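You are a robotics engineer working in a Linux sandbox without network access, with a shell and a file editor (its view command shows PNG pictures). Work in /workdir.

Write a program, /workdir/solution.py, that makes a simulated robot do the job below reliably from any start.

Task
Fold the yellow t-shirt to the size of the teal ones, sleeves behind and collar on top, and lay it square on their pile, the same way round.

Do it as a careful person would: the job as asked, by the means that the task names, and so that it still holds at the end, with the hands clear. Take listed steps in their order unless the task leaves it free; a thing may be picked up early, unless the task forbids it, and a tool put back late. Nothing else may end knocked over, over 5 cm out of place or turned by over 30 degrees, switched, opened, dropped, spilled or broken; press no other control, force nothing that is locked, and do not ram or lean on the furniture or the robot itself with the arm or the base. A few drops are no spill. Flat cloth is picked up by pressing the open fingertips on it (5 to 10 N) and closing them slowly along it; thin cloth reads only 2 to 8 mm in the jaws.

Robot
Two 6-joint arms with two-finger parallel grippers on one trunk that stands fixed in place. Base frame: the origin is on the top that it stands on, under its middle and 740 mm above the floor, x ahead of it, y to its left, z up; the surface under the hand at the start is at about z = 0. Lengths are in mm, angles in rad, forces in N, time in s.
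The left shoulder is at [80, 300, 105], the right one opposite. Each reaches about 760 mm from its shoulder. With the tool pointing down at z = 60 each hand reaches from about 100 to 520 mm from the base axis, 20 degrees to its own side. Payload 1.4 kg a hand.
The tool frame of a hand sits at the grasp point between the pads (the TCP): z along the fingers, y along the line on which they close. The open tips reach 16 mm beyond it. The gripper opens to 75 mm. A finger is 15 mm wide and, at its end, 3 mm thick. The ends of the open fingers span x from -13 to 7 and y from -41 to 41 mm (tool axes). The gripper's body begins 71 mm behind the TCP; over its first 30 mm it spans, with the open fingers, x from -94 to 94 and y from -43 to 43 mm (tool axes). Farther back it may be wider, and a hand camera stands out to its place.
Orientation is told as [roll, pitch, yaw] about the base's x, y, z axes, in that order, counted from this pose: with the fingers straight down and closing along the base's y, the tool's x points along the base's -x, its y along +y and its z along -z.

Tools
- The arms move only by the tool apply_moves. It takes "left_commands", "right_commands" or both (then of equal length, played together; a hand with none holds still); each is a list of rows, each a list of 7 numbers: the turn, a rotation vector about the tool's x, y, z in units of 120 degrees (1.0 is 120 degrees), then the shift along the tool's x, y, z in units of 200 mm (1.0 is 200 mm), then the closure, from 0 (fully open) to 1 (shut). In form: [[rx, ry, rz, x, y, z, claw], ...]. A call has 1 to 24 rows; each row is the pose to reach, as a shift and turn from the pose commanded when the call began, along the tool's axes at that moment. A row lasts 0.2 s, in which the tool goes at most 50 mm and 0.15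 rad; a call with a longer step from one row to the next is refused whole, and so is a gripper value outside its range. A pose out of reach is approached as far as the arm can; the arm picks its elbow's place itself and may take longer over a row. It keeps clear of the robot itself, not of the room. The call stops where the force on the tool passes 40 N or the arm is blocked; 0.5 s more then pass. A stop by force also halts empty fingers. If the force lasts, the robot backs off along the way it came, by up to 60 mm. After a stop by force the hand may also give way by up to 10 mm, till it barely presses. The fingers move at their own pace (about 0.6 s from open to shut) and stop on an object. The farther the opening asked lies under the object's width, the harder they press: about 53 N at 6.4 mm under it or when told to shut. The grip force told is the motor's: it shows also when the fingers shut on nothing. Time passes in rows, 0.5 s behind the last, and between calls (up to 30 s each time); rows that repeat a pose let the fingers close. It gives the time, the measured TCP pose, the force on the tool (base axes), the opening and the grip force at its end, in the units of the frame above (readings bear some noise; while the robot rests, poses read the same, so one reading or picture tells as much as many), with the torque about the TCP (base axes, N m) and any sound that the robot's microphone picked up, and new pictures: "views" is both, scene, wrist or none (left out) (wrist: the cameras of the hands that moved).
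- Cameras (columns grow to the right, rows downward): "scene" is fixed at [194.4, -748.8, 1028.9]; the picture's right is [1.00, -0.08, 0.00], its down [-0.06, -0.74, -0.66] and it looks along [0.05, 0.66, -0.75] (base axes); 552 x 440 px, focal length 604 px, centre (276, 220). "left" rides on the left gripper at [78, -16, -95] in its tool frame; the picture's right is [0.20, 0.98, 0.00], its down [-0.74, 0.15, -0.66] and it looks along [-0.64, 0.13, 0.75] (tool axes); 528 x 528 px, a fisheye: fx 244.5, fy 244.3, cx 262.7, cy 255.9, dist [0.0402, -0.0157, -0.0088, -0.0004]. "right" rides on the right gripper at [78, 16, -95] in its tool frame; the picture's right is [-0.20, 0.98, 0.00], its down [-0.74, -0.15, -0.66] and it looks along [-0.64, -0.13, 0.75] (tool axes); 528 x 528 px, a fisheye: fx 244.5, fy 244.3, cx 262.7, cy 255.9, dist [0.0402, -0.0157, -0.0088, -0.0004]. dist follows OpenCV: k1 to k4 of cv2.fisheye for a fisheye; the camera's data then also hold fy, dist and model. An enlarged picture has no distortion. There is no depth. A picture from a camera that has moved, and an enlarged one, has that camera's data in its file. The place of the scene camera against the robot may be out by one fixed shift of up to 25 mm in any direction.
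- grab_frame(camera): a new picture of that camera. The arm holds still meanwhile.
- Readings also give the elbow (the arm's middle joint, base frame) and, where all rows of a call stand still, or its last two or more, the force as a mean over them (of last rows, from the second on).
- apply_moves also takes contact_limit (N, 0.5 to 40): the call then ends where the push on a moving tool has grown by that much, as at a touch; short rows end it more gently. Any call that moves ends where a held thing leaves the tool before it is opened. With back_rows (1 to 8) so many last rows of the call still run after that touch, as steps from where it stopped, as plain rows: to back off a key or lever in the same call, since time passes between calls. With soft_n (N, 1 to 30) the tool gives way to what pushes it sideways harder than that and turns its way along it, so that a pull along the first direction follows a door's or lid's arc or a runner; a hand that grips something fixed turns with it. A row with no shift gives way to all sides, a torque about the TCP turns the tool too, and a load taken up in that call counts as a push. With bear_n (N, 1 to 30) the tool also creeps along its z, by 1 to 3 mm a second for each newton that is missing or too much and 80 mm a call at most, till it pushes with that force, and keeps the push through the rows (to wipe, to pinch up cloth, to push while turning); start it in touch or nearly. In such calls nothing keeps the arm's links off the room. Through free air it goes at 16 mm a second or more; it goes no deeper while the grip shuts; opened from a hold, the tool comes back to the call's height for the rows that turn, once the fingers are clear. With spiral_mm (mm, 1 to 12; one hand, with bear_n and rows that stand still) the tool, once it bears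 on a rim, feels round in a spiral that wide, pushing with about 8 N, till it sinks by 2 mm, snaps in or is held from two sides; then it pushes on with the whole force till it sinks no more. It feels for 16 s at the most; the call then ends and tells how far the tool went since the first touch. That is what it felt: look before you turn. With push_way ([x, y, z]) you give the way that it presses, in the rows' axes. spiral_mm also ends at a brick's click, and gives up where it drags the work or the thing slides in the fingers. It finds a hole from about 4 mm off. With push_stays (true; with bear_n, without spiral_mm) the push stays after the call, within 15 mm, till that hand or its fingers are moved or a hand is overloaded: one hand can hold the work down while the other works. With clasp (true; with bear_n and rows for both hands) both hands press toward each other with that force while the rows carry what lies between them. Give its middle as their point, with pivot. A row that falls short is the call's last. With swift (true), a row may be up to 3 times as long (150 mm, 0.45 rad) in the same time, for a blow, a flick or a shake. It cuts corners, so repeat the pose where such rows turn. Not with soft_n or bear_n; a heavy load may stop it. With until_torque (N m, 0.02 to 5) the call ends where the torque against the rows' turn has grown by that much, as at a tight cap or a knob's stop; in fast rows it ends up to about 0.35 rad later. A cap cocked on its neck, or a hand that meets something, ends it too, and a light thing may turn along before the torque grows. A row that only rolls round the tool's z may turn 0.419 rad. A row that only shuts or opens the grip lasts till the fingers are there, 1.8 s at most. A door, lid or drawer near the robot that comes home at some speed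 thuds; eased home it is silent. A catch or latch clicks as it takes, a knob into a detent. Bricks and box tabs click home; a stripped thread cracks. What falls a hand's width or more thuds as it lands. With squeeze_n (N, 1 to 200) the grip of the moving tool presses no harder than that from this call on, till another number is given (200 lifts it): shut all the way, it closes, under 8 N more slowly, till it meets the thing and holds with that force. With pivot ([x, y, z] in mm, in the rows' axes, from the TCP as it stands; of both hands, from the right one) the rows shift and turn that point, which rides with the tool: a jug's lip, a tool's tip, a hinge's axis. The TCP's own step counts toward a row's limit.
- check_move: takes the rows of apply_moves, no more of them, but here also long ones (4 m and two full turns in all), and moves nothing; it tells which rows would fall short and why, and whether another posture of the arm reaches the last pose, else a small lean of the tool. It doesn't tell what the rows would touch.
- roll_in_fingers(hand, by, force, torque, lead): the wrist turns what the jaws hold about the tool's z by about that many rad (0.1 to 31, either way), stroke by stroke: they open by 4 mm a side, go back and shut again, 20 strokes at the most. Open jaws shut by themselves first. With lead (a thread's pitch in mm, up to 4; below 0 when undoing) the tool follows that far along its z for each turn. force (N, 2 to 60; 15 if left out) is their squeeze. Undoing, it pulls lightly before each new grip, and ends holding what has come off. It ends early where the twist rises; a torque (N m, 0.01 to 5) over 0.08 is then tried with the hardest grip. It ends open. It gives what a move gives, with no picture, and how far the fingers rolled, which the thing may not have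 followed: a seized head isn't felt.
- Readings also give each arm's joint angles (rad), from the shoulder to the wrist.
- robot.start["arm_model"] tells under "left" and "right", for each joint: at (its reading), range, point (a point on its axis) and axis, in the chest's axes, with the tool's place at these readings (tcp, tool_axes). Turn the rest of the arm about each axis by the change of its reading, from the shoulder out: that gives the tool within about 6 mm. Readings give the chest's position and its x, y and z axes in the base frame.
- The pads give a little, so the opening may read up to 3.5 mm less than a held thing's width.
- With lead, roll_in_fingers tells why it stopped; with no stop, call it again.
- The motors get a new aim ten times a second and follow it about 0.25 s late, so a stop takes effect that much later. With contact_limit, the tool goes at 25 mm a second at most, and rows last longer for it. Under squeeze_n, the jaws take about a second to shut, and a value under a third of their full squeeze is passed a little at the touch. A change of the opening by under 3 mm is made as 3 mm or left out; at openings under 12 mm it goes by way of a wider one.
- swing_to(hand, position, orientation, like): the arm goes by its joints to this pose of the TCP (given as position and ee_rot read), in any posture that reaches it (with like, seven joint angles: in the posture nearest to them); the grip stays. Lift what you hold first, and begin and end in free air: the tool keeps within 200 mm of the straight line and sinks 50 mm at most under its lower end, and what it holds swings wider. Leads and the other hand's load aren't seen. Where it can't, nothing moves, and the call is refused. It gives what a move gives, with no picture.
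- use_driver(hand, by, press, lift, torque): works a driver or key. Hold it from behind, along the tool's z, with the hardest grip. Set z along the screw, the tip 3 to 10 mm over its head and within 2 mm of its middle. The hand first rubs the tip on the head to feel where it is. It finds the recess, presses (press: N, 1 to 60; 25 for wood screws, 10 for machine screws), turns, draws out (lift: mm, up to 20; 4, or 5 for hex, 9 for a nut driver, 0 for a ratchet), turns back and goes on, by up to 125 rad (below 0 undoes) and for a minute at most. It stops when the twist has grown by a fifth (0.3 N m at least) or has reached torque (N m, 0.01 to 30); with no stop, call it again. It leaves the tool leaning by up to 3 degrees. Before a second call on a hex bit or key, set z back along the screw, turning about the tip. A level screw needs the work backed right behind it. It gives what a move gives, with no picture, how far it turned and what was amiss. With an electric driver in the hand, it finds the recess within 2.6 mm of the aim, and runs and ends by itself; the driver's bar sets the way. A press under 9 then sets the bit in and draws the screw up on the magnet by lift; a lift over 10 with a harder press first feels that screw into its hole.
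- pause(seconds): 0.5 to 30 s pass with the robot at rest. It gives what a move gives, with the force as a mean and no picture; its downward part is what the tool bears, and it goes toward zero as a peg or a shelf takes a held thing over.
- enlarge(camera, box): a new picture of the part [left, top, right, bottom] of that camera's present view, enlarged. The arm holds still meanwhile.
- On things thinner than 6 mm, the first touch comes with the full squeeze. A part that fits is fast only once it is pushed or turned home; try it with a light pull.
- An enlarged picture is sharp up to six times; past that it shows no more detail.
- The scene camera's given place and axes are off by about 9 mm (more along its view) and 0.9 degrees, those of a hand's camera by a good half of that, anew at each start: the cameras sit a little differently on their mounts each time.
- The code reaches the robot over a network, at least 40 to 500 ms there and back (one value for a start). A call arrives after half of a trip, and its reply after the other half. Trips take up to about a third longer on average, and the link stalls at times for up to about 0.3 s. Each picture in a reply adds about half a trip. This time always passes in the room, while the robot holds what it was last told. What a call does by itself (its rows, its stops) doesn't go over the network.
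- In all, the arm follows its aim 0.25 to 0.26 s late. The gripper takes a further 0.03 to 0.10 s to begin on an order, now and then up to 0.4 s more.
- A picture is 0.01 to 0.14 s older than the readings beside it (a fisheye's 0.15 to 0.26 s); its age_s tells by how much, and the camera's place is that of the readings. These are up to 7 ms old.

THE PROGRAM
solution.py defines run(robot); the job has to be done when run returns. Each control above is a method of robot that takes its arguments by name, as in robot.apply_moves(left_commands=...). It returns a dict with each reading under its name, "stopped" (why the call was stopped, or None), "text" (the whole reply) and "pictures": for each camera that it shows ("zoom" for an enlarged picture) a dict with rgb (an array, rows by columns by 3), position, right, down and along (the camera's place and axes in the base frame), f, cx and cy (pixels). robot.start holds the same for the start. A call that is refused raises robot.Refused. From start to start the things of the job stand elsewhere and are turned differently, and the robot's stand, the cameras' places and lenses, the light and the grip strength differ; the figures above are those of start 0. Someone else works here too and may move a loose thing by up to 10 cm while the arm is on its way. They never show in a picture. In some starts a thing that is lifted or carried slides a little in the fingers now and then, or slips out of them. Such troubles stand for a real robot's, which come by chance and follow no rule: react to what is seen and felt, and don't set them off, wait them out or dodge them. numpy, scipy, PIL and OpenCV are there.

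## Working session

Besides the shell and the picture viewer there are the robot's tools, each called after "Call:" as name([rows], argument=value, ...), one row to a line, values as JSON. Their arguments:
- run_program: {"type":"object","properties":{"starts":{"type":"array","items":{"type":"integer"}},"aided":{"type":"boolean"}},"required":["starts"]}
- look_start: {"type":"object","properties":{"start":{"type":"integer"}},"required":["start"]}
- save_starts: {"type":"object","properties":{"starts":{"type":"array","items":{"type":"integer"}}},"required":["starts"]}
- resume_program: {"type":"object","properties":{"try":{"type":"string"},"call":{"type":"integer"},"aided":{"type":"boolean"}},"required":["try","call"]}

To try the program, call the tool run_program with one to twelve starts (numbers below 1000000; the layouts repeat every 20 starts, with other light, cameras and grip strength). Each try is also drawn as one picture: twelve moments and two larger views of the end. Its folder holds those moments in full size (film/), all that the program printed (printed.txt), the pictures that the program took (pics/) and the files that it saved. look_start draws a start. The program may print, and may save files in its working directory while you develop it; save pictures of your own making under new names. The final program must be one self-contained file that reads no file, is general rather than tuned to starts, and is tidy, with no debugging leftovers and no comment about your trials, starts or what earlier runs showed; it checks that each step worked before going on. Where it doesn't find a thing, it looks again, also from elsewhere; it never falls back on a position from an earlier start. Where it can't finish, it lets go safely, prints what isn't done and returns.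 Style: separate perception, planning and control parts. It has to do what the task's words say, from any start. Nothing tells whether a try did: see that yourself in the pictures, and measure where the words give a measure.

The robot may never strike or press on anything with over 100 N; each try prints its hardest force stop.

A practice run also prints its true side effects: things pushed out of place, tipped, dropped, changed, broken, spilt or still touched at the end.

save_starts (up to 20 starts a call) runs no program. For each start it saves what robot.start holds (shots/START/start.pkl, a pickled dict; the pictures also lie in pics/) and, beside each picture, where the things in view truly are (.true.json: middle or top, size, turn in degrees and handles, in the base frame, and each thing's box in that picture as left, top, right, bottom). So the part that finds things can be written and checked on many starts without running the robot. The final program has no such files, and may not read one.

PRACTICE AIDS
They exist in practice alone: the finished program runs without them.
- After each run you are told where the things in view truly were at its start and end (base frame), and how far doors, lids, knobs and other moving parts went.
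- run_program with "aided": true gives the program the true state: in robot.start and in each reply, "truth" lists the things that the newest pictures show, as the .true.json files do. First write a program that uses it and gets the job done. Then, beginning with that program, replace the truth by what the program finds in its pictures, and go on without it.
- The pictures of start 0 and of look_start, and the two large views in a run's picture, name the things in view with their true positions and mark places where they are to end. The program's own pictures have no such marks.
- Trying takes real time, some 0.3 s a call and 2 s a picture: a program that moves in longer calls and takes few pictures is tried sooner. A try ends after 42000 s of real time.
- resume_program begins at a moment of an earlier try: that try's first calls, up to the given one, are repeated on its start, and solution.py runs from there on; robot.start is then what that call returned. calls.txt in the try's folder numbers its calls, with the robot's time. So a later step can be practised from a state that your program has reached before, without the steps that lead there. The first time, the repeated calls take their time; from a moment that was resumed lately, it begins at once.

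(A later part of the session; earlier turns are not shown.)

```bash
cd /workdir; cat src/f_plan.py; cat src/e_motion.py
```

```text
# --------------------------------------------------------------------------------------
# Planning: the moves of the fold, as stations of the bar between the hands
# --------------------------------------------------------------------------------------

SPREAD, TURN, FLATTEN, HALVE, STACK, UNFOLD = "spread", "turn", "flatten", "halve", "stack", "unfold"
TOUCH, SKIM = 2.0, 7.0  # heights of the fingertips when pinching and when letting go
SLANT = 1.24  # the bar's heading where the flat shirt fits between the arms' feet, the pile and the table's edge
STACK_OPENING, STACK_ROWS, STACK_INSETS, STACK_RAKE = 60.0, 6, (8.0, 17.0), 0.07
STACK_TILTS, STACK_DRAG, STACK_STROKE, STACK_SLACK, FOLD_AT = (0.3, 0.15), 50.0, (45.0, 0.0), 4.0, 216.0
STACK_SKEW = 0.04


@dataclass
class Move:
    """Pinching the shirt with both hands at the first station, and laying it down at the last but one.

    The way to the last station is a stroke with opened fingers, which smooths the pinched pleats."""
    kind: str
    stations: list
    axis: np.ndarray  # the way to the collar afterwards
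    swerves: tuple = (EITHER_WAY, EITHER_WAY)
    opening: float = 36.0
    closing_rows: int = 4


def lifted(grip):
    return [grip, replace(grip, z=grip.z + 28, pace=0.5)]


def put_down(last, onward, stroke):
    return [replace(last, rest=1), replace(last, middle=last.middle + stroke * onward, pace=0.3)]


def draw_out(span, edge):
    """Hangs the shirt by its upper part, then draws it over the table's front edge, which leaves the hem there."""
    return [Bar((420, 170), 360, 1.5, min(span, 380), 1.0, 1), Bar((470, 170), 360, 1.5, span, 1.0, 2),
            Bar((edge + 20, 170), 330, 1.5, span, 1.0), Bar((edge + 20, 170), 210, 1.5, span, 1.0),
            Bar((400, 180), 100, 1.5, span, 0.7), Bar((240, 195), 35, 1.47, span, 0.7),
            *put_down(Bar(np.array([175.0, 200.0]), 12, 1.45, span - 15, 0.7), direction(math.pi), 1.0)]


def spread(points, edge):
    """Spreads the shirt by two far corners; on a loose heap these are the cuffs."""
    grip = Bar.between(dict(zip(HANDS, points)), TOUCH)
    aloft = Bar(grip.middle + (40, 0), 200, 0.8 * grip.heading + 0.3, max(grip.span, 280), 1.0)
    return Move(SPREAD, [*lifted(grip), aloft, *draw_out(2 * SLEEVE_REACH + 21, edge)], direction(math.pi))


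def unfold(top, axis, edge):
    """Takes a badly folded shirt off the pile by its shoulders, which are found from the print."""
    chest = top.print_middle(axis) + (PRINT_DROP - 55) * axis
    left, right = (min(top.shirt.exit(chest, s * across(axis)) - 18, 115.0) for s in (1, -1))
    grip = Bar(chest + (left - right) / 2 * across(axis), PILE_TOP + 9, heading(-across(axis)), max(left + right, 120.0))
    aloft = Bar((chest + (400, 140)) / 2, 330, grip.heading, grip.span, 0.8)
    return Move(UNFOLD, [*lifted(grip), replace(grip, z=250.0), aloft, *draw_out(grip.span + 15, edge)], direction(math.pi))


def hem_grip(outline, hem, left_first, edge):
    """Pinch points at the hem's corners; left_first gives the left hand the corner to the left of the axis."""
    points = {}
    for hand, side in zip(HANDS, (1, -1) if left_first else (-1, 1)):
        choices = [hem.at(16 + more / 2, side * (hem.width / 2 - 15 - more)) for more in range(0, 40, 2)]
        points[hand] = next((p for p in choices if outline.depth(p) > 9 and p[0] < edge - 15), choices[-1])
    grip = Bar.between(points, TOUCH)
    return replace(grip, heading=1.5 + wrap(grip.heading - 1.5))


def turn(grip):
    """Lays the hem down a quarter turn round, where the hands can take each other's corner."""
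    span, high, last, tilts = grip.span, np.array([360.0, 235.0]), -0.28, (0.0, -0.6)
    stations = [*lifted(grip), Bar((high + grip.middle) / 2, 230, grip.heading - 0.2, span, 1.0),
                Bar(high, 450, 0.7, span, 1.0, 2), Bar(high - 10, 290, 0.45, span, 1.0),
                Bar((338, 120), 120, 0.05, span, 0.8, tilts=tilts),
                *put_down(Bar(np.array([330.0, 20.0]), SKIM + 3, last, span, 0.7, tilts=tilts), -across(direction(last)), 20.0)]
    return Move(TURN, stations, direction(last + math.pi / 2), (TOWARD_CORNERS, TOWARD_CORNERS))


def flatten(grip, edge):
    """Hangs the shirt by its hem and draws it over the table's front edge till it lies flat, collar away."""
    span, axis = grip.span + 6, direction(SLANT - math.pi / 2)
    stations = [*lifted(grip), Bar((grip.middle + (400, 140)) / 2, 230, (grip.heading + 1.5) / 2, span, 1.0),
                Bar((440, 140), 470, 1.5, span, 1.0), Bar((edge + 35, 140), 440, 1.5, span, 1.0, 2),
                Bar((edge + 35, 140), 250, 1.5, span, 1.0), Bar((400, 165), 130, 1.38, span, 0.8),
                Bar((260, 210), 50, SLANT, span, 0.7),
                *put_down(Bar(np.array([166.0, 240.0]), SKIM, SLANT, grip.span, 0.6), -axis, 20.0)]
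    return Move(FLATTEN, stations, axis, (TOWARD_CORNERS, TOWARD_CORNERS), closing_rows=6)


def halve(shirt, edge):
    """Lifts the shirt at the waist, so that the hem's half falls behind, and draws both halves flat, collar up."""
    side, axis = shirt.width / 2 - 8, direction(SLANT - math.pi / 2)
    grip = Bar.between({LEFT: shirt.at(FOLD_AT, side), RIGHT: shirt.at(FOLD_AT, -side)}, TOUCH)
    span = grip.span + 4
    stations = [*lifted(grip), replace(grip, middle=grip.middle + (50, 0), z=200, span=span),
                Bar((edge + 40, 150), 250, 1.55, span, 0.8, 2), Bar((edge + 40, 150), 130, 1.55, span, 0.7),
                Bar((400, 180), 60, 1.33, span, 0.7), Bar((300, 205), 30, SLANT, span, 0.6),
                *put_down(Bar(np.array([230.0, 225.0]), SKIM + 2, SLANT, grip.span, 0.6), -axis, 30.0)]
    return Move(HALVE, stations, axis)


def stack(half, pile):
    """Hangs the halved shirt from its right side's fold line, so that this side and its sleeve fall behind.

    Then lays the left side on the pile going one way, and the middle over it coming back.
    The left hand holds the fold; the right one has a finger on each half, where the hem shows beside the shoulder."""
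    width = pile.width + 7
    ends = STACK_INSETS[0], min(half.hem - 10, half.length - STACK_INSETS[1])
    grip = Bar.between({LEFT: half.at(ends[0], -width / 2), RIGHT: half.at(ends[1], -width / 2)}, TOUCH + 2)
    grip.heading, grip.tilts = grip.heading % (2 * math.pi), (0.0, STACK_RAKE)
    span, along = grip.span - STACK_SLACK, (pile.length - max(half.hem, half.length)) / 2 + np.mean(ends)
    hang, upright, far, near = width / 2 + SLEEVE_REACH + 2, width + 4, width / 2 + 12, 14.5 - width / 2

    def over(leftward, height, pace, rest=0, tilts=(0.0, 0.0), skew=0.0):
        return Bar(pile.at(along, leftward), PILE_TOP + height, heading(-pile.axis) + skew, span, pace, rest, tilts)

    stations = [*lifted(grip), Bar(grip.middle + (30, 20), 170, grip.heading - 0.2, span),
                Bar((330, 110), hang + 10, 1.9, span, 1.0, 1), Bar((330, 40), hang + PILE_TOP, 0.8, span, 1.0),
                over(far - (hang - upright) - STACK_DRAG, hang, 0.8, 3), over(far, upright, 0.5, 1),
                over((far + near) / 2, upright / 2 + 5, 0.5, 0, np.divide(STACK_TILTS, 2), STACK_SKEW / 2),
                over(near, SKIM + 8, 0.5, 1, STACK_TILTS, STACK_SKEW),
                over(near - STACK_STROKE[0], SKIM + 8 + STACK_STROKE[1], 0.3, 0, (STACK_TILTS[0], STACK_TILTS[1] - 0.25), STACK_SKEW)]
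    return Move(STACK, stations, pile.axis, ((0.0, 0.3, -0.3), (0.0, -0.2)), STACK_OPENING, STACK_ROWS)


def hem_moves(top, last, edge):
    """Yields the move that takes the shirt by its hem, if that shows."""
    expected = last and hem_of(top.shirt, last.axis)
    others = [hem for slack in (30.0, 50.0) for hem in hems_of(top.shirt, slack) if hem.foot[0] < edge - 8]
    if hem := expected or next(iter(others), None):
        face_up = (expected and last.kind == TURN) or top.print_share > 0.45
        grip, crossed = (hem_grip(top.shirt, hem, left_first, edge) for left_first in (face_up, not face_up))
        if abs(grip.heading - 1.5) < 2.1:
            yield flatten(grip, edge)
        if abs(crossed.heading - 1.5) < 2.1:
            yield turn(crossed)


def sleeve_moves(outline, axis, edge):
    """Yields moves that take the shirt by what sticks out furthest to either side of its upper part."""
    along = outline.points @ axis
    usable = (outline.points[:, 0] < edge - 10) & (along > along.max() - 0.45 * SHIRT_LENGTH)
    tips = [outline.points[np.argmax(outline.points @ (0.15 * axis + side * across(axis)) + 1e3 * usable)] for side in (1, -1)]
    for inset in 16.0, 35.0:
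        yield spread([tip + inset * outline.inward(tip) for tip in sorted(tips, key=lambda tip: -tip[1])], edge)


def spread_moves(outline, last, edge):
    """Yields moves that take the shirt by two far corners, but not by the two that it has just been spread by."""
    ways = direction(np.linspace(0, 2 * math.pi, 8, endpoint=False)).T
    extremes = [(outline.points[np.argmax(outline.points @ way)], -way) for way in ways]
    released = [last.stations[-2].end(hand) for hand in HANDS] if last and last.kind == SPREAD else None
    for tips in outline.corners(), extremes:
        points = sorted((tip + 16 * inward for tip, inward in tips if tip[0] < edge - 10), key=lambda point: -point[1])
        for pair in sorted(itertools.combinations(points, 2), key=lambda pair: -math.dist(*pair))[:5]:
            if released is None or max(map(math.dist, pair, released)) > 90:
                yield spread(pair, edge)


def moves_for(top, last, pile, edge):
    """Yields the moves that fit what is seen after the last move, those that get furthest first."""
    kind = last and last.kind
    if kind == FLATTEN and (flat := flat_of(top, last.axis)):
        yield halve(flat, edge)
    if kind == HALVE and (half := half_of(top, last.axis)):
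        yield stack(half, pile)
    if kind == STACK:
        if top.print_share > 0.4:
            yield unfold(top, last.axis, edge)
    elif kind in (HALVE, UNFOLD):
        yield from sleeve_moves(top.shirt, last.axis, edge)
    elif top.shirt.area > (0.75 if kind == FLATTEN else 0.4) * SHIRT_AREA:
        yield from hem_moves(top, last, edge)
    yield from spread_moves(top.shirt, last, edge)
# --------------------------------------------------------------------------------------
# Planning: arm paths
# --------------------------------------------------------------------------------------

ROLL_LIMIT = 1.95
HOVER = 45.0
PINCH_FORCE = 8.0
WRIST_LENGTH = 170.0
SAFE_GAP = 28.0
GUARD_GAP = 20.0  # the like for the arms as they are read, which is what the robot's own guard goes by
EITHER_WAY = (0.0, 0.3, -0.3, 0.6, -0.6)
TOWARD_CORNERS = (0.0, -0.25, 0.3, 0.6, 0.9)

# An arm's hull as rods: link (upper arm, forearm, wrist, tool), both ends in that link's axes, radius.
HULL = np.array([[0, -5, 0, -5, -5, 0, 260, 50], [1, -75, 45, 5, -60, 0, 250, 50], [1, 0, 0, 0, -40, 0, 80, 78],
                 [2, 20, -5, 0, 75, 0, -55, 30], [2, 75, 5, -80, -10, 5, -60, 30],
                 [3, -35, -25, -140, -95, 0, -110, 6], [3, -100, 25, -60, 85, -35, -110, 5],
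                 [3, 95, -5, -105, 55, -10, -160, 4], [3, -10, 10, 20, -60, -5, -100, 5],
                 [3, -90, -45, -65, -15, 55, -65, 7], [3, -15, -50, -70, 0, -20, 16, 5],
                 [3, 5, 40, -60, -5, 30, 16, 4]])
BALLS = np.linspace(HULL[:, 1:4], HULL[:, 4:7], 5, axis=1).reshape(-1, 3)
BALL_LINKS, BALL_RADII = np.repeat(HULL[:, 0], 5), np.repeat(HULL[:, 7], 5)
BALL_BODY = (BALL_LINKS == 2) | (BALL_LINKS == 3) & (BALLS[:, 2] < -50)


def hull(arm, q):
    """Centres of the balls that cover an arm in this posture."""
    shoulder, elbow, knuckle, _, tcp, tool = arm.chain(q)
    turn = about(2, -arm.side * q[0])
    pitches = np.cumsum(q[1:4]) - (0, 0, math.pi)
    axes = np.array([turn @ about(1, pitch) for pitch in pitches] + [tool]) * (1, arm.side, 1)
    return np.array([shoulder, elbow, knuckle, tcp])[BALL_LINKS] + np.einsum("nij,nj->ni", axes[BALL_LINKS], BALLS)


def gap_between(left, right):
    """The least gap between two arms' hulls, over any number of moments."""
    squares = (left ** 2).sum(-1)[..., None] + (right ** 2).sum(-1)[..., None, :] - 2 * left @ right.swapaxes(-1, -2)
    return (np.sqrt(np.maximum(squares, 0)) - BALL_RADII[:, None] - BALL_RADII).min()


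def gap_to_trunk(arm, balls):
    """The least gap of the wrist and hand to the trunk's pole and to the arm's own shoulder."""
    outer, radii = balls[..., BALL_LINKS > 1, :], BALL_RADII[BALL_LINKS > 1]
    pole = np.linalg.norm(outer[..., :2], axis=-1) - 35
    shoulder = np.hypot(np.linalg.norm(outer[..., :2] - arm.base, axis=-1), np.maximum(outer[..., 2] - 200, 0)) - 40
    return (np.minimum(pole, shoulder) - radii).min()


def gap_to_pile(pile, balls):
    """The least gap of the wrist and hand, fingers aside, to the pile."""
    offsets = balls[..., BALL_BODY, :2] - pile.at(pile.length / 2)
    beside = np.abs(offsets @ np.c_[pile.axis, across(pile.axis)]) - (pile.length / 2 + 10, pile.width / 2 + 10)
    outside = np.maximum(np.concatenate([beside, balls[..., BALL_BODY, 2:] - PILE_TOP], -1), 0)
    return (np.linalg.norm(outside, axis=-1) - BALL_RADII[BALL_BODY]).min()


def sweep(arm, points, yaws, leans):
    """Joint path through dense points. The tool keeps the given leans, but for what reach demands on top.

    Also returns the path's cost."""
    radial = unit(points[:, :2] - arm.base)
    extra = 0.06 * np.arange(-12, 37)
    cost = 100 * arm.reach(points[:, None], attitude(yaws[:, None], leans[:, None] + extra[:, None] * radial[:, None]))[1]
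    cost += 0.04 * np.abs(extra) * (1 + 20 * (points[:, 2:] < points[-1, 2] + 15))
    change = 10 * (extra[:, None] - extra) ** 2
    total, back = 1e6 * np.abs(extra), []
    for row in cost[1:]:
        options = total + change
        back.append(options.argmin(1))
        total = options.min(1) + row
    chosen = [total.argmin()]
    for step in reversed(back):
        chosen.append(step[chosen[-1]])
    smooth = np.convolve(np.pad(extra[chosen[::-1]], 1, "edge"), np.ones(3) / 3, "valid")
    path, strain = arm.reach(points, attitude(yaws, leans + smooth[:, None] * radial))
    return path, 0.02 * total.min() + 100 * max(strain.max() - 0.03, 0)


def raised(arm, q, rise):
    """The posture with the fingertips so much higher."""
    yaw, lean = yaw_and_lean(arm.forward(q)[1])
    return sweep(arm, arm.tip(q) + np.linspace(0, rise, 6)[:, None] * UP, np.full(6, yaw), np.tile(lean, (6, 1)))[0][-1]


def crowding(gap, safe):
    return max(safe - gap, 0) ** 2 / 100


@dataclass
class Bar:
    """The line between the two hands' fingertips, as a station on their way."""
    middle: np.ndarray
    z: float
    heading: float  # from the right hand to the left
    span: float
    pace: float = 0.8  # on the way here
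    rest: int = 0  # rows to wait here
    tilts: tuple = (0.0, 0.0)  # how far each hand's fingers point to the bar's right

    @classmethod
    def between(cls, points, z, **more):
        line = points[LEFT] - points[RIGHT]
        return cls((points[LEFT] + points[RIGHT]) / 2, z, heading(line), float(np.linalg.norm(line)), **more)

    def end(self, hand):
        return np.asarray(self.middle) + direction(self.heading) * self.span / (2 if hand == LEFT else -2)


@dataclass(eq=False)
class Hold:
    """One way for a hand to pinch the cloth and carry it."""
    high: np.ndarray  # the posture from which it comes down
    hover: np.ndarray
    give: np.ndarray  # the joints' deflection when it presses on the cloth
    path: np.ndarray
    cost: float
    hulls: np.ndarray  # along the way, as the arm is
    read_hulls: np.ndarray  # and as it is read


class Course:
    """Joint paths for both hands from a pinch at the first station through all the others.

    The jaws close across the bar, or turned from that by as small a swerve as reach and the other arm allow."""

    def __init__(self, kinematics, stations, pile, swerves):
        self.kinematics, self.stations, self.pile = kinematics, stations, pile
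        table = np.array([[*s.middle, s.z, s.heading, s.span, *s.tilts] for s in stations])
        table[:, 3] = np.unwrap(table[:, 3])
        lengths = np.linalg.norm(np.diff(table, axis=0) * (1, 1, 1, 200, 0.5, 70, 70), axis=1)
        counts = np.ceil(lengths / 18 + 1e-6).astype(int)
        self.marks = np.r_[0, np.cumsum(counts)]
        self.table = np.array([np.interp(np.arange(self.marks[-1] + 1), self.marks, column) for column in table.T]).T
        self.options = {hand: list(self._holds(hand, choice)) for hand, choice in zip(HANDS, swerves)}
        self._choose()

    def _choose(self):
        self.cost = math.inf
        for left, right in sorted(itertools.product(*self.options.values()), key=lambda pair: pair[0].cost + pair[1].cost):
            cost = left.cost + right.cost
            if cost >= self.cost:
                break
            cost += max(crowding(gap_between(left.hulls, right.hulls), SAFE_GAP + 10),
                        crowding(gap_between(left.read_hulls, right.read_hulls), GUARD_GAP + 10))
            if cost < self.cost:
                self.cost, self.holds = cost, {LEFT: left, RIGHT: right}
        if self.cost > 12:
            raise OutOfReach("the hands cannot take the cloth that way")
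        self.paths = {hand: hold.path for hand, hold in self.holds.items()}

    def rule_out(self, hands):
        """Chooses anew, without the ways in which these hands were to pinch."""
        for hand in hands:
            self.options[hand] = [hold for hold in self.options[hand] if hold.hover is not self.holds[hand].hover]
        self._choose()

    def _holds(self, hand, swerves):
        arm, table = self.kinematics[hand], self.table
        along = direction(table[:, 3]).T
        inward, tilts = along * (-1 if hand == LEFT else 1), -across(along) * table[:, 5 + HANDS.index(hand), None]
        points = np.c_[table[:, :2] - inward * table[:, 4:5] / 2, table[:, 2]]
        settled = np.clip(np.arange(len(points)) / 8, 0, 1)[:, None]
        aloft = np.interp(np.arange(len(points)), (self.marks[1], len(points) / 2), (0, 1))
        for flip, swerve, spread in itertools.product((0, math.pi), swerves, (0.0, 0.3, 0.6)):
            yaw = table[0, 3] + flip + (swerve if hand == LEFT else -swerve)
            leans = np.linspace(-0.75, 0.75, 31)[:, None] * direction(yaw)
            axes = attitude(yaw, leans + tilts[0])
            hovers, strain = arm.reach(points[0] + HOVER * UP, axes)
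            touches, more_strain = arm.reach(points[0], axes)
            k = np.argmin(100 * (strain + more_strain) + np.linalg.norm(leans - spread * inward[0], axis=1))
            if strain[k] + more_strain[k] > 0.02:
                continue
            hover, give = hovers[k], arm.give(touches[k], -PINCH_FORCE * UP)
            high = raised(arm, hover, 2 * HOVER)
            wished = (1 - settled) * leans[k] + settled * spread * inward + tilts
            azimuth = arm.azimuth(points[:, :2] - 0.5 * WRIST_LENGTH * wished)
            roll = wrap(yaw - azimuth[0]) + table[:, 3] - table[0, 3] - (azimuth - azimuth[0])
            limit = ROLL_LIMIT + (1 - settled[:, 0]) * max(abs(roll[0]) - ROLL_LIMIT, 0)
            for twist in (0.0, 0.5, -0.5):
                held = np.clip(roll + twist * aloft, -limit, limit)
                path, cost = sweep(arm, points, azimuth + held, wished)
                cost += 2 * swerve ** 2 + 1.5 * (leans[k] ** 2).sum() + 0.3 * spread + 2 * (roll - held)[-1] ** 2
                if cost < 12:
                    postures = [high, (high + hover) / 2, hover, *path[::3], path[-1]]
                    hulls = np.array([hull(arm, q) for q in postures])
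                    read = np.array([hull(arm.nominal, arm.aim_for(q)) for q in (path[0] + give, *postures)])
                    cost += max(crowding(gap_to_trunk(arm, hulls), SAFE_GAP), crowding(gap_to_trunk(arm, read), GUARD_GAP))
                    cost += crowding(gap_to_pile(self.pile, hulls), SAFE_GAP)
                    yield Hold(high, hover, give, path, cost, hulls, read)

    def sketch(self, count):
        """So many postures for each hand that stand for the whole course: coming down, pressing and carrying."""
        fill = np.linspace(0, self.marks[-1], count - 2 - len(self.marks)).round().astype(int)
        places = np.union1d(self.marks, fill)[1:]
        return {hand: [(hold.high + hold.hover) / 2, hold.hover, hold.path[0] + hold.give, *hold.path[places]]
                for hand, hold in self.holds.items()}

    def leg(self, k):
        """The paths from station k - 1 to station k."""
        return {hand: path[self.marks[k - 1] + 1:self.marks[k] + 1] for hand, path in self.paths.items()}

    def way_to(self, k, postures):
        """The paths, forward or back, from the place nearest to these postures to station k."""
        here = np.argmin(sum(np.abs(self.paths[hand] - postures[hand]).sum(1) for hand in HANDS))
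        places = np.linspace(here, self.marks[k], abs(here - self.marks[k]) + 1).round().astype(int)
        return {hand: path[places] for hand, path in self.paths.items()}

    def narrow(self, span):
        """Keeps the hands from parting by more than this span."""
        shifts = np.c_[direction(self.table[:, 3]).T, np.zeros(len(self.table))] * np.maximum(self.table[:, 4:5] - span, 0)
        for hand, arm in self.kinematics.items():
            places, axes = map(np.array, zip(*map(arm.forward, self.paths[hand])))
            self.paths[hand] = arm.inverse(places + shifts * (-0.5 if hand == LEFT else 0.5), axes)


def free_way(kinematics, starts, goals, park):
    """Postures to pass, along straight lines in joint space, so that the arms keep clear and the hands stay high."""
    def margin(way):
        hulls, lowest = {}, math.inf
        for hand, arm in kinematics.items():
            stops = [posture[hand] for posture in (starts, *way)]
            path = np.vstack([np.linspace(a, b, 12) for a, b in zip(stops, stops[1:])])
            hulls[hand] = np.array([hull(arm, q) for q in path])
            heights = hulls[hand][:, BALL_LINKS == 3, 2].min(1)
            lowest = min(lowest, heights.min() - min(heights[0], heights[-1], 90) + SAFE_GAP + 10,
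                         gap_to_trunk(arm, hulls[hand]) + 10)
        return min(lowest, gap_between(hulls[LEFT], hulls[RIGHT]))

    ways = [[goals]]
    for first, second in (HANDS, HANDS[::-1]):
        ways.append([{first: goals[first], second: starts[second]}, goals])
    for first, second in (HANDS, HANDS[::-1]):
        aside = {first: starts[first], second: park}
        ways.append([aside, {first: goals[first], second: park}, goals])
    margins = []
    for way in ways:
        margins.append(margin(way))
        if margins[-1] > SAFE_GAP - 5:
            break
    return ways[int(np.argmax(margins))]
```

```bash
cd /workdir; cat src/c_percept.py; cat src/g_control.py
```

```text
# --------------------------------------------------------------------------------------
# Perception: the shirt and the pile
# --------------------------------------------------------------------------------------

SHIRT_LENGTH, SHIRT_WIDTH, SLEEVE_REACH = 430.0, 322.0, 222.0  # the reach is from its middle line
SHIRT_AREA = 140e3
PRINT_DROP, PRINT_AREA = 160.0, 3400.0  # the drop is from the collar's tips to the print's middle
PILE_TOP, PACKET_RISE = 51.0, 14.0  # the rise is that of a folded shirt's outline over what it lies on


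class TopView:
    """Hand-camera pictures laid on a level plane, one cell for each CELL mm; rows run along x, columns along y."""

    CELL = 1.5
    CORNER = np.array([10.0, -480.0])
    SHAPE = (380, 800)

    def __init__(self, views, z=0.0, strict=False):
        """With strict, a cell counts as yellow only if it does in every view: tall folds then cast no false outline."""
        self.z, cells = z, self.place(np.stack(np.indices(self.SHAPE), -1))
        points = np.dstack([cells, np.full(self.SHAPE, z)])
        colours, weights = [], []
        for view in views:
            pixels = view.project(points).astype(np.float32)
            seen = cv2.remap(view.hidden, pixels, None, cv2.INTER_NEAREST, borderValue=1) == 0
            colour = cv2.remap(view.rgb, pixels, None, cv2.INTER_LINEAR).astype(np.float32)
            grey = colour[seen & (np.ptp(colour, axis=2) < 0.3 * colour.max(2)) & (colour.min(2) > 90)]
            colours.append(colour / (np.median(grey, 0) if len(grey) > 500 else 200.0))
            rays = points - view.position
            weights.append(seen * (1e5 * np.abs(rays[..., 2]) / np.linalg.norm(rays, axis=2) ** 3) ** 2)
        colours, weights = np.array(colours), np.array(weights)
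        self.seen = weights.sum(0) > 0
        self.colour = (colours * weights[..., None]).sum(0) / (weights.sum(0)[..., None] + 1e-12)
        self.yellow = self._yellow(self.colour)
        if strict:
            self.yellow = np.where(weights > 0, self._yellow(colours), self.yellow).min(0)

    @staticmethod
    def _yellow(colour):
        r, g, b = np.moveaxis(colour, -1, 0)
        return (np.minimum((r + g) / 2, r) - b) / (np.maximum(r, g) + 0.1)

    def place(self, cells):
        return self.CORNER + self.CELL * np.asarray(cells)

    @cached_property
    def shirt(self):
        return self._shape(self.yellow, 0.3)

    @cached_property
    def pile(self):
        r, g, b = np.moveaxis(self.colour, -1, 0)
        return self._shape((np.minimum(g, 1.3 * b) - r - 2 * np.maximum(b - 1.15 * g, 0)) / (g + 0.1), 0.3)

    @cached_property
    def printed(self):
        """Places of the cells that show the red print on the shirt's chest."""
        r, g, _ = np.moveaxis(self.colour, -1, 0)
        cloth, hue = self._cloth(3), g / (r + 1e-3)
        red = cloth & (hue < 0.84 * np.median(hue[cloth])) & (r > 0.55 * np.median(r[cloth]))
        return self.place(np.argwhere(red & (cv2.blur(red.astype(np.float32), (21, 21)) > 0.08)))

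    @property
    def print_share(self):
        return len(self.printed) * self.CELL ** 2 / PRINT_AREA

    def print_middle(self, axis):
        axes = np.c_[axis, across(axis)]
        return axes @ np.percentile(self.printed @ axes, [1, 99], axis=0).mean(0)

    def change_since(self, earlier, spots):
        """The area that has turned from shirt to table since an earlier view, or near the spots the other way."""
        bare = self.seen & (self.yellow < 0.15) & (self.colour.min(2) > 0.55)
        clear = cv2.dilate(earlier._cloth(1).astype(np.uint8), np.ones((29, 29))) == 0
        covered = self.place(np.argwhere(self._cloth(3) & clear & earlier.seen))
        near = np.linalg.norm(covered[:, None] - spots, axis=2).min(1) < 55
        return (np.count_nonzero(bare & earlier._cloth(21)) + np.count_nonzero(near)) * self.CELL ** 2

    def _cloth(self, margin):
        return cv2.erode((self.yellow > 0.3).astype(np.uint8), np.ones((margin, margin))) > 0

    def _shape(self, score, level):
        """The largest patch where the score passes the level, or None."""
        mask = (cv2.GaussianBlur(score.astype(np.float32), (0, 0), 0.7) > level).astype(np.uint8)
        mask = cv2.morphologyEx(mask, cv2.MORPH_CLOSE, np.ones((3, 3)))
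        contours = cv2.findContours(mask, cv2.RETR_EXTERNAL, cv2.CHAIN_APPROX_NONE)[0]
        largest = max(contours, key=cv2.contourArea, default=None)
        if largest is None or cv2.contourArea(largest) * self.CELL ** 2 < 5000:
            return None
        return Outline(self.place(largest[:, 0, ::-1]))


class Outline:
    """A closed outline, counter-clockwise, with a point every STEP mm."""

    STEP = 2.0

    def __init__(self, points):
        points = gaussian_filter1d(np.asarray(points, float), 1.2, axis=0, mode="wrap")
        signed = np.sum(across(points) * np.roll(points, -1, 0)) / 2
        points = np.vstack([points, points[:1]])[::1 if signed > 0 else -1]
        gone = np.r_[0, np.cumsum(np.linalg.norm(np.diff(points, axis=0), axis=1))]
        self.points = np.array([np.interp(np.arange(0, gone[-1], self.STEP), gone, c) for c in points.T]).T
        self.normals = -across(unit(np.roll(self.points, -3, 0) - np.roll(self.points, 3, 0)))
        self.area = abs(signed)

    def depth(self, point):
        """How far inside the outline a point lies; negative outside."""
        return cv2.pointPolygonTest(self.points.astype(np.float32), tuple(map(float, point)), True)

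    def corners(self, reach=22.0, widest=2.2):
        """Convex corners: their tip and the way into the cloth."""
        k = round(reach / self.STEP)
        ahead, behind = (unit(np.roll(self.points, s, 0) - self.points) for s in (-k, k))
        angle = np.arctan2((across(ahead) * behind).sum(1), (ahead * behind).sum(1)) % (2 * math.pi)
        tips = np.nonzero((angle == minimum_filter1d(angle, k + 1, mode="wrap")) & (angle < widest))[0]
        return [(self.points[i], unit(ahead[i] + behind[i])) for i in tips]

    def inward(self, point, reach=40.0):
        """The way into the cloth from a point of the outline."""
        return unit(self.points[np.linalg.norm(self.points - point, axis=1) < reach].mean(0) - point)

    def exit(self, origin, way):
        """How far a ray from inside runs till it last leaves the outline."""
        offset = self.points - origin
        side, along = offset @ across(way), offset @ way
        crossings = along[(side * np.roll(side, 1) <= 0) & (along > 0)]
        return crossings.max(initial=0.0)

    def side(self, outward):
        """The straight side that faces about that way: its middle, its outward normal and its length."""
        facing = self.normals @ outward
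        points = self.points[facing >= min(np.sort(facing)[-8], 0.8)]
        normals = np.array([direction(heading(outward) + a) for a in np.linspace(-0.35, 0.35, 71)])
        offsets = points @ normals.T
        support = (np.abs(offsets[:, None] - offsets[::3]) < 3).sum(0)
        i, j = np.unravel_index(support.argmax(), support.shape)
        points = points[np.abs(offsets[:, j] - offsets[3 * i, j]) < 4]
        normal = np.linalg.svd(points - points.mean(0))[2][1]
        return points.mean(0), normal * np.sign(normal @ outward), len(points) * self.STEP


@dataclass
class Oblong:
    """A flat piece of cloth: the middle of its lower end, the way to its collar, its length and its width."""
    foot: np.ndarray
    axis: np.ndarray
    length: float
    width: float

    def at(self, along, leftward=0.0):
        return self.foot + along * self.axis + leftward * across(self.axis)

    def measure(self, points):
        """How far along and how far leftward points lie."""
        return (points - self.foot) @ np.c_[self.axis, across(self.axis)]


@dataclass
class Half(Oblong):
    """The shirt folded across, collar on top; its foot is on the fold."""
    hem: float  # how far from the fold the lower layers reach, beside the right shoulder


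def oblong_of(outline, axis):
    """Fits the two long sides and the lower end of an outline whose collar lies about that way."""
    (a, normal_a, length_a), (b, normal_b, length_b) = (outline.side(s * across(axis)) for s in (1, -1))
    axis = -across(unit(normal_a * length_a - normal_b * length_b))
    end = outline.side(-axis)[0]
    foot = (a + b) / 2 + (end - (a + b) / 2) @ axis * axis
    return Oblong(foot, axis, np.percentile((outline.points - foot) @ axis, 99.5), (a - b) @ across(axis))


def pile_of(outline):
    """The top one of the folded shirts, if it shows whole; its collar is at the end with the notch."""
    if outline is None:
        return None
    box = cv2.boxPoints(cv2.minAreaRect(outline.points.astype(np.float32))).astype(float)
    lengthwise = max(box[1] - box[0], box[2] - box[1], key=np.linalg.norm)
    notches = {s: outline.depth(box.mean(0) + s * lengthwise / 2) for s in (1, -1)}
    pile = oblong_of(outline, unit(lengthwise) * min(notches, key=notches.get))
    whole = pile.width > 0.45 * SHIRT_WIDTH and pile.length > 0.45 * SHIRT_LENGTH
    return pile if whole and outline.area > 0.88 * pile.width * pile.length else None


def hem_of(outline, axis):
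    """The hem, as an oblong of no length, if the shirt ends in one with its collar about that way."""
    middle, outward, straight = outline.side(-axis)
    hem = Oblong(middle, -outward, 0.0, 0.0)
    along, leftward = hem.measure(outline.points).T
    ends = leftward[along < 25]
    hem.foot, hem.width = hem.at(0.0, (ends.max() + ends.min()) / 2), np.ptp(ends)
    return hem if abs(hem.width + 8 - SHIRT_WIDTH) < 40 and straight > 0.5 * hem.width and along.min() > -15 else None


def hems_of(outline, slack):
    """Straight edges of about the hem's length between two square corners, as oblongs of no length."""
    found = []
    for (a, into_a), (b, into_b) in itertools.permutations(outline.corners(reach=40.0, widest=2.1), 2):
        width, along = np.linalg.norm(b - a), unit(b - a)
        inward = across(along)
        if abs(width + 8 - SHIRT_WIDTH) > slack or min(into_a @ (inward + along), into_b @ (inward - along)) < 1.25:
            continue
        if max(abs(outline.depth(p)) for p in np.linspace(a, b, 12)) < 0.55 * slack:
            found.append(Oblong((a + b) / 2, inward, 0.0, width))
    return found


def flat_of(top, axis):
    """The shirt, if it lies flat and face up with its collar about that way.

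    Its place is taken from the print and the side seams, since the hem may curl."""
    if top.shirt.area < 0.83 * SHIRT_AREA or top.print_share < 0.7:
        return None
    axis = oblong_of(top.shirt, axis).axis
    foot = top.print_middle(axis) + (PRINT_DROP - SHIRT_LENGTH) * axis
    left, right = (top.shirt.exit(foot + 0.45 * SHIRT_LENGTH * axis, s * across(axis)) for s in (1, -1))
    if abs(left + right - SHIRT_WIDTH) > 28:
        return None
    return Oblong(foot + (left - right) / 2 * across(axis), axis, SHIRT_LENGTH, left + right)


def half_of(top, axis):
    """The shirt, if it lies neatly folded across with its collar about that way."""
    middle, outward, width = top.shirt.side(-axis)
    if top.print_share < 0.7 or width < 0.75 * SHIRT_WIDTH:
        return None
    half = Half(middle, -outward, 0.0, width, 0.0)
    along, leftward = half.measure(top.print_middle(half.axis))
    if abs(leftward) > 8:
        half.foot = half.at(0.0, leftward)
    half.length, half.hem = along + PRINT_DROP, top.shirt.exit(half.at(0.0, -0.3 * SHIRT_WIDTH), half.axis)
    even = max(abs(2 * reach - SHIRT_LENGTH) for reach in (half.length, half.hem)) < 36
    return half if even and half.hem > half.length - 12 else None


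def faults_of(top, pile):
    """What keeps the folded shirt on the pile from being neat, in words."""
    if top.shirt is None or top.print_share < 0.7:
        return ["its front does not lie on top of the pile"]
    offsets = pile.measure(top.shirt.points) - (pile.length / 2, 0.0)
    outward = np.array([[1, 0], [-1, 0], [0, 1], [0, -1]])
    reaches, facing = offsets @ outward.T, pile.measure(pile.foot + top.shirt.normals) @ outward.T
    edges = np.array([np.percentile(reach[way >= min(way.max(), 0.7)], 60) for reach, way in zip(reaches.T, facing.T)])
    excess = edges - np.repeat([pile.length + 4, pile.width + 7], 2) / 2
    collar = pile.measure(top.print_middle(pile.axis)) + (PRINT_DROP - pile.length / 2, 0.0)
    checks = {"its edges are off the pile's": np.abs(excess).max() > 19 or top.pile is not None,
              "its size is not the pile's": np.abs(excess[::2] + excess[1::2]).max() > 19,
              "a part of it sticks out": (reaches.max(0) - edges).max() > 15,
              "it is not square": top.shirt.area < 0.88 * edges[:2].sum() * edges[2:].sum(),
              "its collar is out of place": max(abs(collar[0] - edges[0]), abs(collar[1] - edges[2:] @ (0.5, -0.5))) > 24}
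    return [fault for fault, found in checks.items() if found]

# --------------------------------------------------------------------------------------
# Control
# --------------------------------------------------------------------------------------

class Arms:
    """Plays joint paths on the two arms. Paths are queued as rows and sent together."""

    ROW_STEP, ROW_TURN, ROWS_PER_CALL = 47.0, 0.14, 24

    def __init__(self, robot):
        self.robot, self.reply = robot, robot.start
        chest = np.array(robot.start["chest position"])
        self.kinematics = {hand: Kinematics(robot.start["arm_model"][hand], chest) for hand in HANDS}
        self.sent = {hand: self.readings(hand) for hand in HANDS}
        self.rows = {hand: [np.r_[self.sent[hand], FULL_OPENING]] for hand in HANDS}  # readings to reach, opening
        self.swift = False
        self.in_step = False  # whether self.sent is exactly what the robot was last told

    def readings(self, hand):
        return np.array(self.reply[hand + "_joint angles"])[JOINTS]

    def tip(self, hand):
        """Where the fingertips are."""
        arm = self.kinematics[hand]
        return arm.tip(arm.true_angles(self.readings(hand)))

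    def width(self, hand):
        return self.reply[hand + "_gripper_width"]

    def aims(self):
        """The joint angles at the end of what is queued."""
        return {hand: arm.true_angles(self.rows[hand][-1][:6]) for hand, arm in self.kinematics.items()}

    def queue(self, paths, pace=1.0, opening=None, least=1):
        """Adds rows along dense joint paths of equal length; pace 1 is the fastest plain move."""
        paths = {hand: np.array([self.rows[hand][-1][:6], *map(self.kinematics[hand].aim_for, path)])
                 for hand, path in paths.items()}
        effort = 1e-6
        for hand, path in paths.items():
            places, axes = map(np.array, zip(*map(self.kinematics[hand].nominal.forward, path)))
            turns = Rotation.from_matrix(axes[:-1].transpose(0, 2, 1) @ axes[1:]).magnitude()
            steps = np.linalg.norm(np.diff(places, axis=0), axis=1)
            effort = np.maximum(effort, np.maximum(steps / (self.ROW_STEP * pace),
                                                   turns / (self.ROW_TURN * max(pace, 1))))
        effort = np.r_[0, np.cumsum(effort)]
        share = np.linspace(0, 1, max(math.ceil(effort[-1]), least) + 1)[1:]
        for hand in HANDS:
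            last = self.rows[hand][-1]
            rows = np.tile(last, (len(share), 1))
            if hand in paths:
                rows[:, :6] = np.array([np.interp(share * effort[-1], effort, joint) for joint in paths[hand].T]).T
                if opening is not None:
                    rows[:, 6] += share * (opening - last[6])
            self.rows[hand] += list(rows)
        self.swift |= pace > 1

    def wait(self, rows):
        for hand in HANDS:
            self.rows[hand] += self.rows[hand][-1:] * rows

    def travel(self, goals, pace=2.4, opening=None, least=1):
        """Goes to postures along straight lines in joint space."""
        aims = self.aims()
        self.queue({hand: np.linspace(aims[hand], q, 17)[1:] for hand, q in goals.items()}, pace, opening, least)

    def shift(self, shifts, pace=0.5, opening=None, least=1):
        """Shifts the fingertips a short way; the tools lean outward where reach demands it."""
        paths = {}
        for hand, q in self.aims().items():
            if hand in shifts:
                arm = self.kinematics[hand]
                yaw, lean = yaw_and_lean(arm.forward(q)[1])
                points = arm.tip(q) + np.linspace(0, 1, 9)[:, None] * shifts[hand]
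                azimuth = arm.azimuth(points)
                roll = wrap(yaw - azimuth[0])
                yaws = azimuth + np.clip(roll + azimuth[0] - azimuth, min(roll, -ROLL_LIMIT), max(roll, ROLL_LIMIT))
                paths[hand] = sweep(arm, points, yaws, np.tile(lean, (9, 1)))[0][1:]
        self.queue(paths, pace, opening, least)

    def send(self, views=None):
        """Plays what is queued; raises Trouble where that is cut short."""
        queued, self.rows = self.rows, {hand: rows[-1:] for hand, rows in self.rows.items()}
        swift, self.swift = self.swift, False
        count = len(queued[LEFT]) - 1
        for part in np.array_split(np.arange(1, count + 1), math.ceil(count / self.ROWS_PER_CALL)):
            call = {hand + "_commands": [self._command(hand, queued[hand][k]) for k in part] for hand in HANDS}
            if views and part[-1] == count:
                call["views"] = views
            try:
                self.reply = self.robot.apply_moves(swift=swift, **call)
            except self.robot.Refused as refusal:
                self._lose_step(f"a move was refused: {refusal}")
            self.sent = {hand: queued[hand][part[-1]][:6] for hand in HANDS}
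            if self.reply["stopped"]:
                self._lose_step(self.reply["stopped"])
            if "out of reach" in self.reply["text"]:
                self._lose_step("a hand fell short of its aim")

    def rehearse(self, paths):
        """The hands that the robot says would fall short on these paths. Nothing moves."""
        call = {}
        for hand, path in paths.items():
            opening = self.rows[hand][-1][6]
            rows = np.array([self._command(hand, np.r_[self.kinematics[hand].aim_for(q), opening]) for q in path])
            for before, turn in zip(rows[:, :3], rows[1:, :3]):  # a turn past a half goes on the same way round
                turn[:] = min(turn, turn - 3 * unit(turn), key=lambda choice: math.dist(choice, before))
            call[hand + "_commands"] = rows.tolist()
        try:
            text = self.robot.check_move(**call)["text"]
        except self.robot.Refused:
            return []
        return [hand for hand in HANDS if f"{hand} hand would fall short" in text]

    def _lose_step(self, why):
        """Drops the rest of the path, so that the next one starts from where the arms are."""
        self.in_step = False
        for hand in HANDS:
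            self.sent[hand] = self.readings(hand)
            self.rows[hand] = [np.r_[self.sent[hand], self.width(hand) if self.width(hand) > 15 else 0.0]]
        raise Trouble(why)

    def _command(self, hand, row):
        (place, axes), (goal, goal_axes) = map(self.kinematics[hand].nominal.forward, (self.sent[hand], row[:6]))
        turn = Rotation.from_matrix(axes.T @ goal_axes).as_rotvec() / math.radians(120)
        closure = float(np.clip(1 - row[6] / FULL_OPENING, 0, 1))
        return [*turn.tolist(), *(axes.T @ (goal - place) / 200).tolist(), closure]

    def fall_in_step(self):
        """Repeats the present aim as an absolute command, so that later relative ones start from a known pose."""
        for hand in HANDS:
            place, axes = self.kinematics[hand].nominal.forward(self.sent[hand])
            try:
                self.reply = self.robot.swing_to(hand=hand, position=place.tolist(), orientation=to_rpy(axes).tolist())
            except self.robot.Refused:
                return
        self.in_step = True
```

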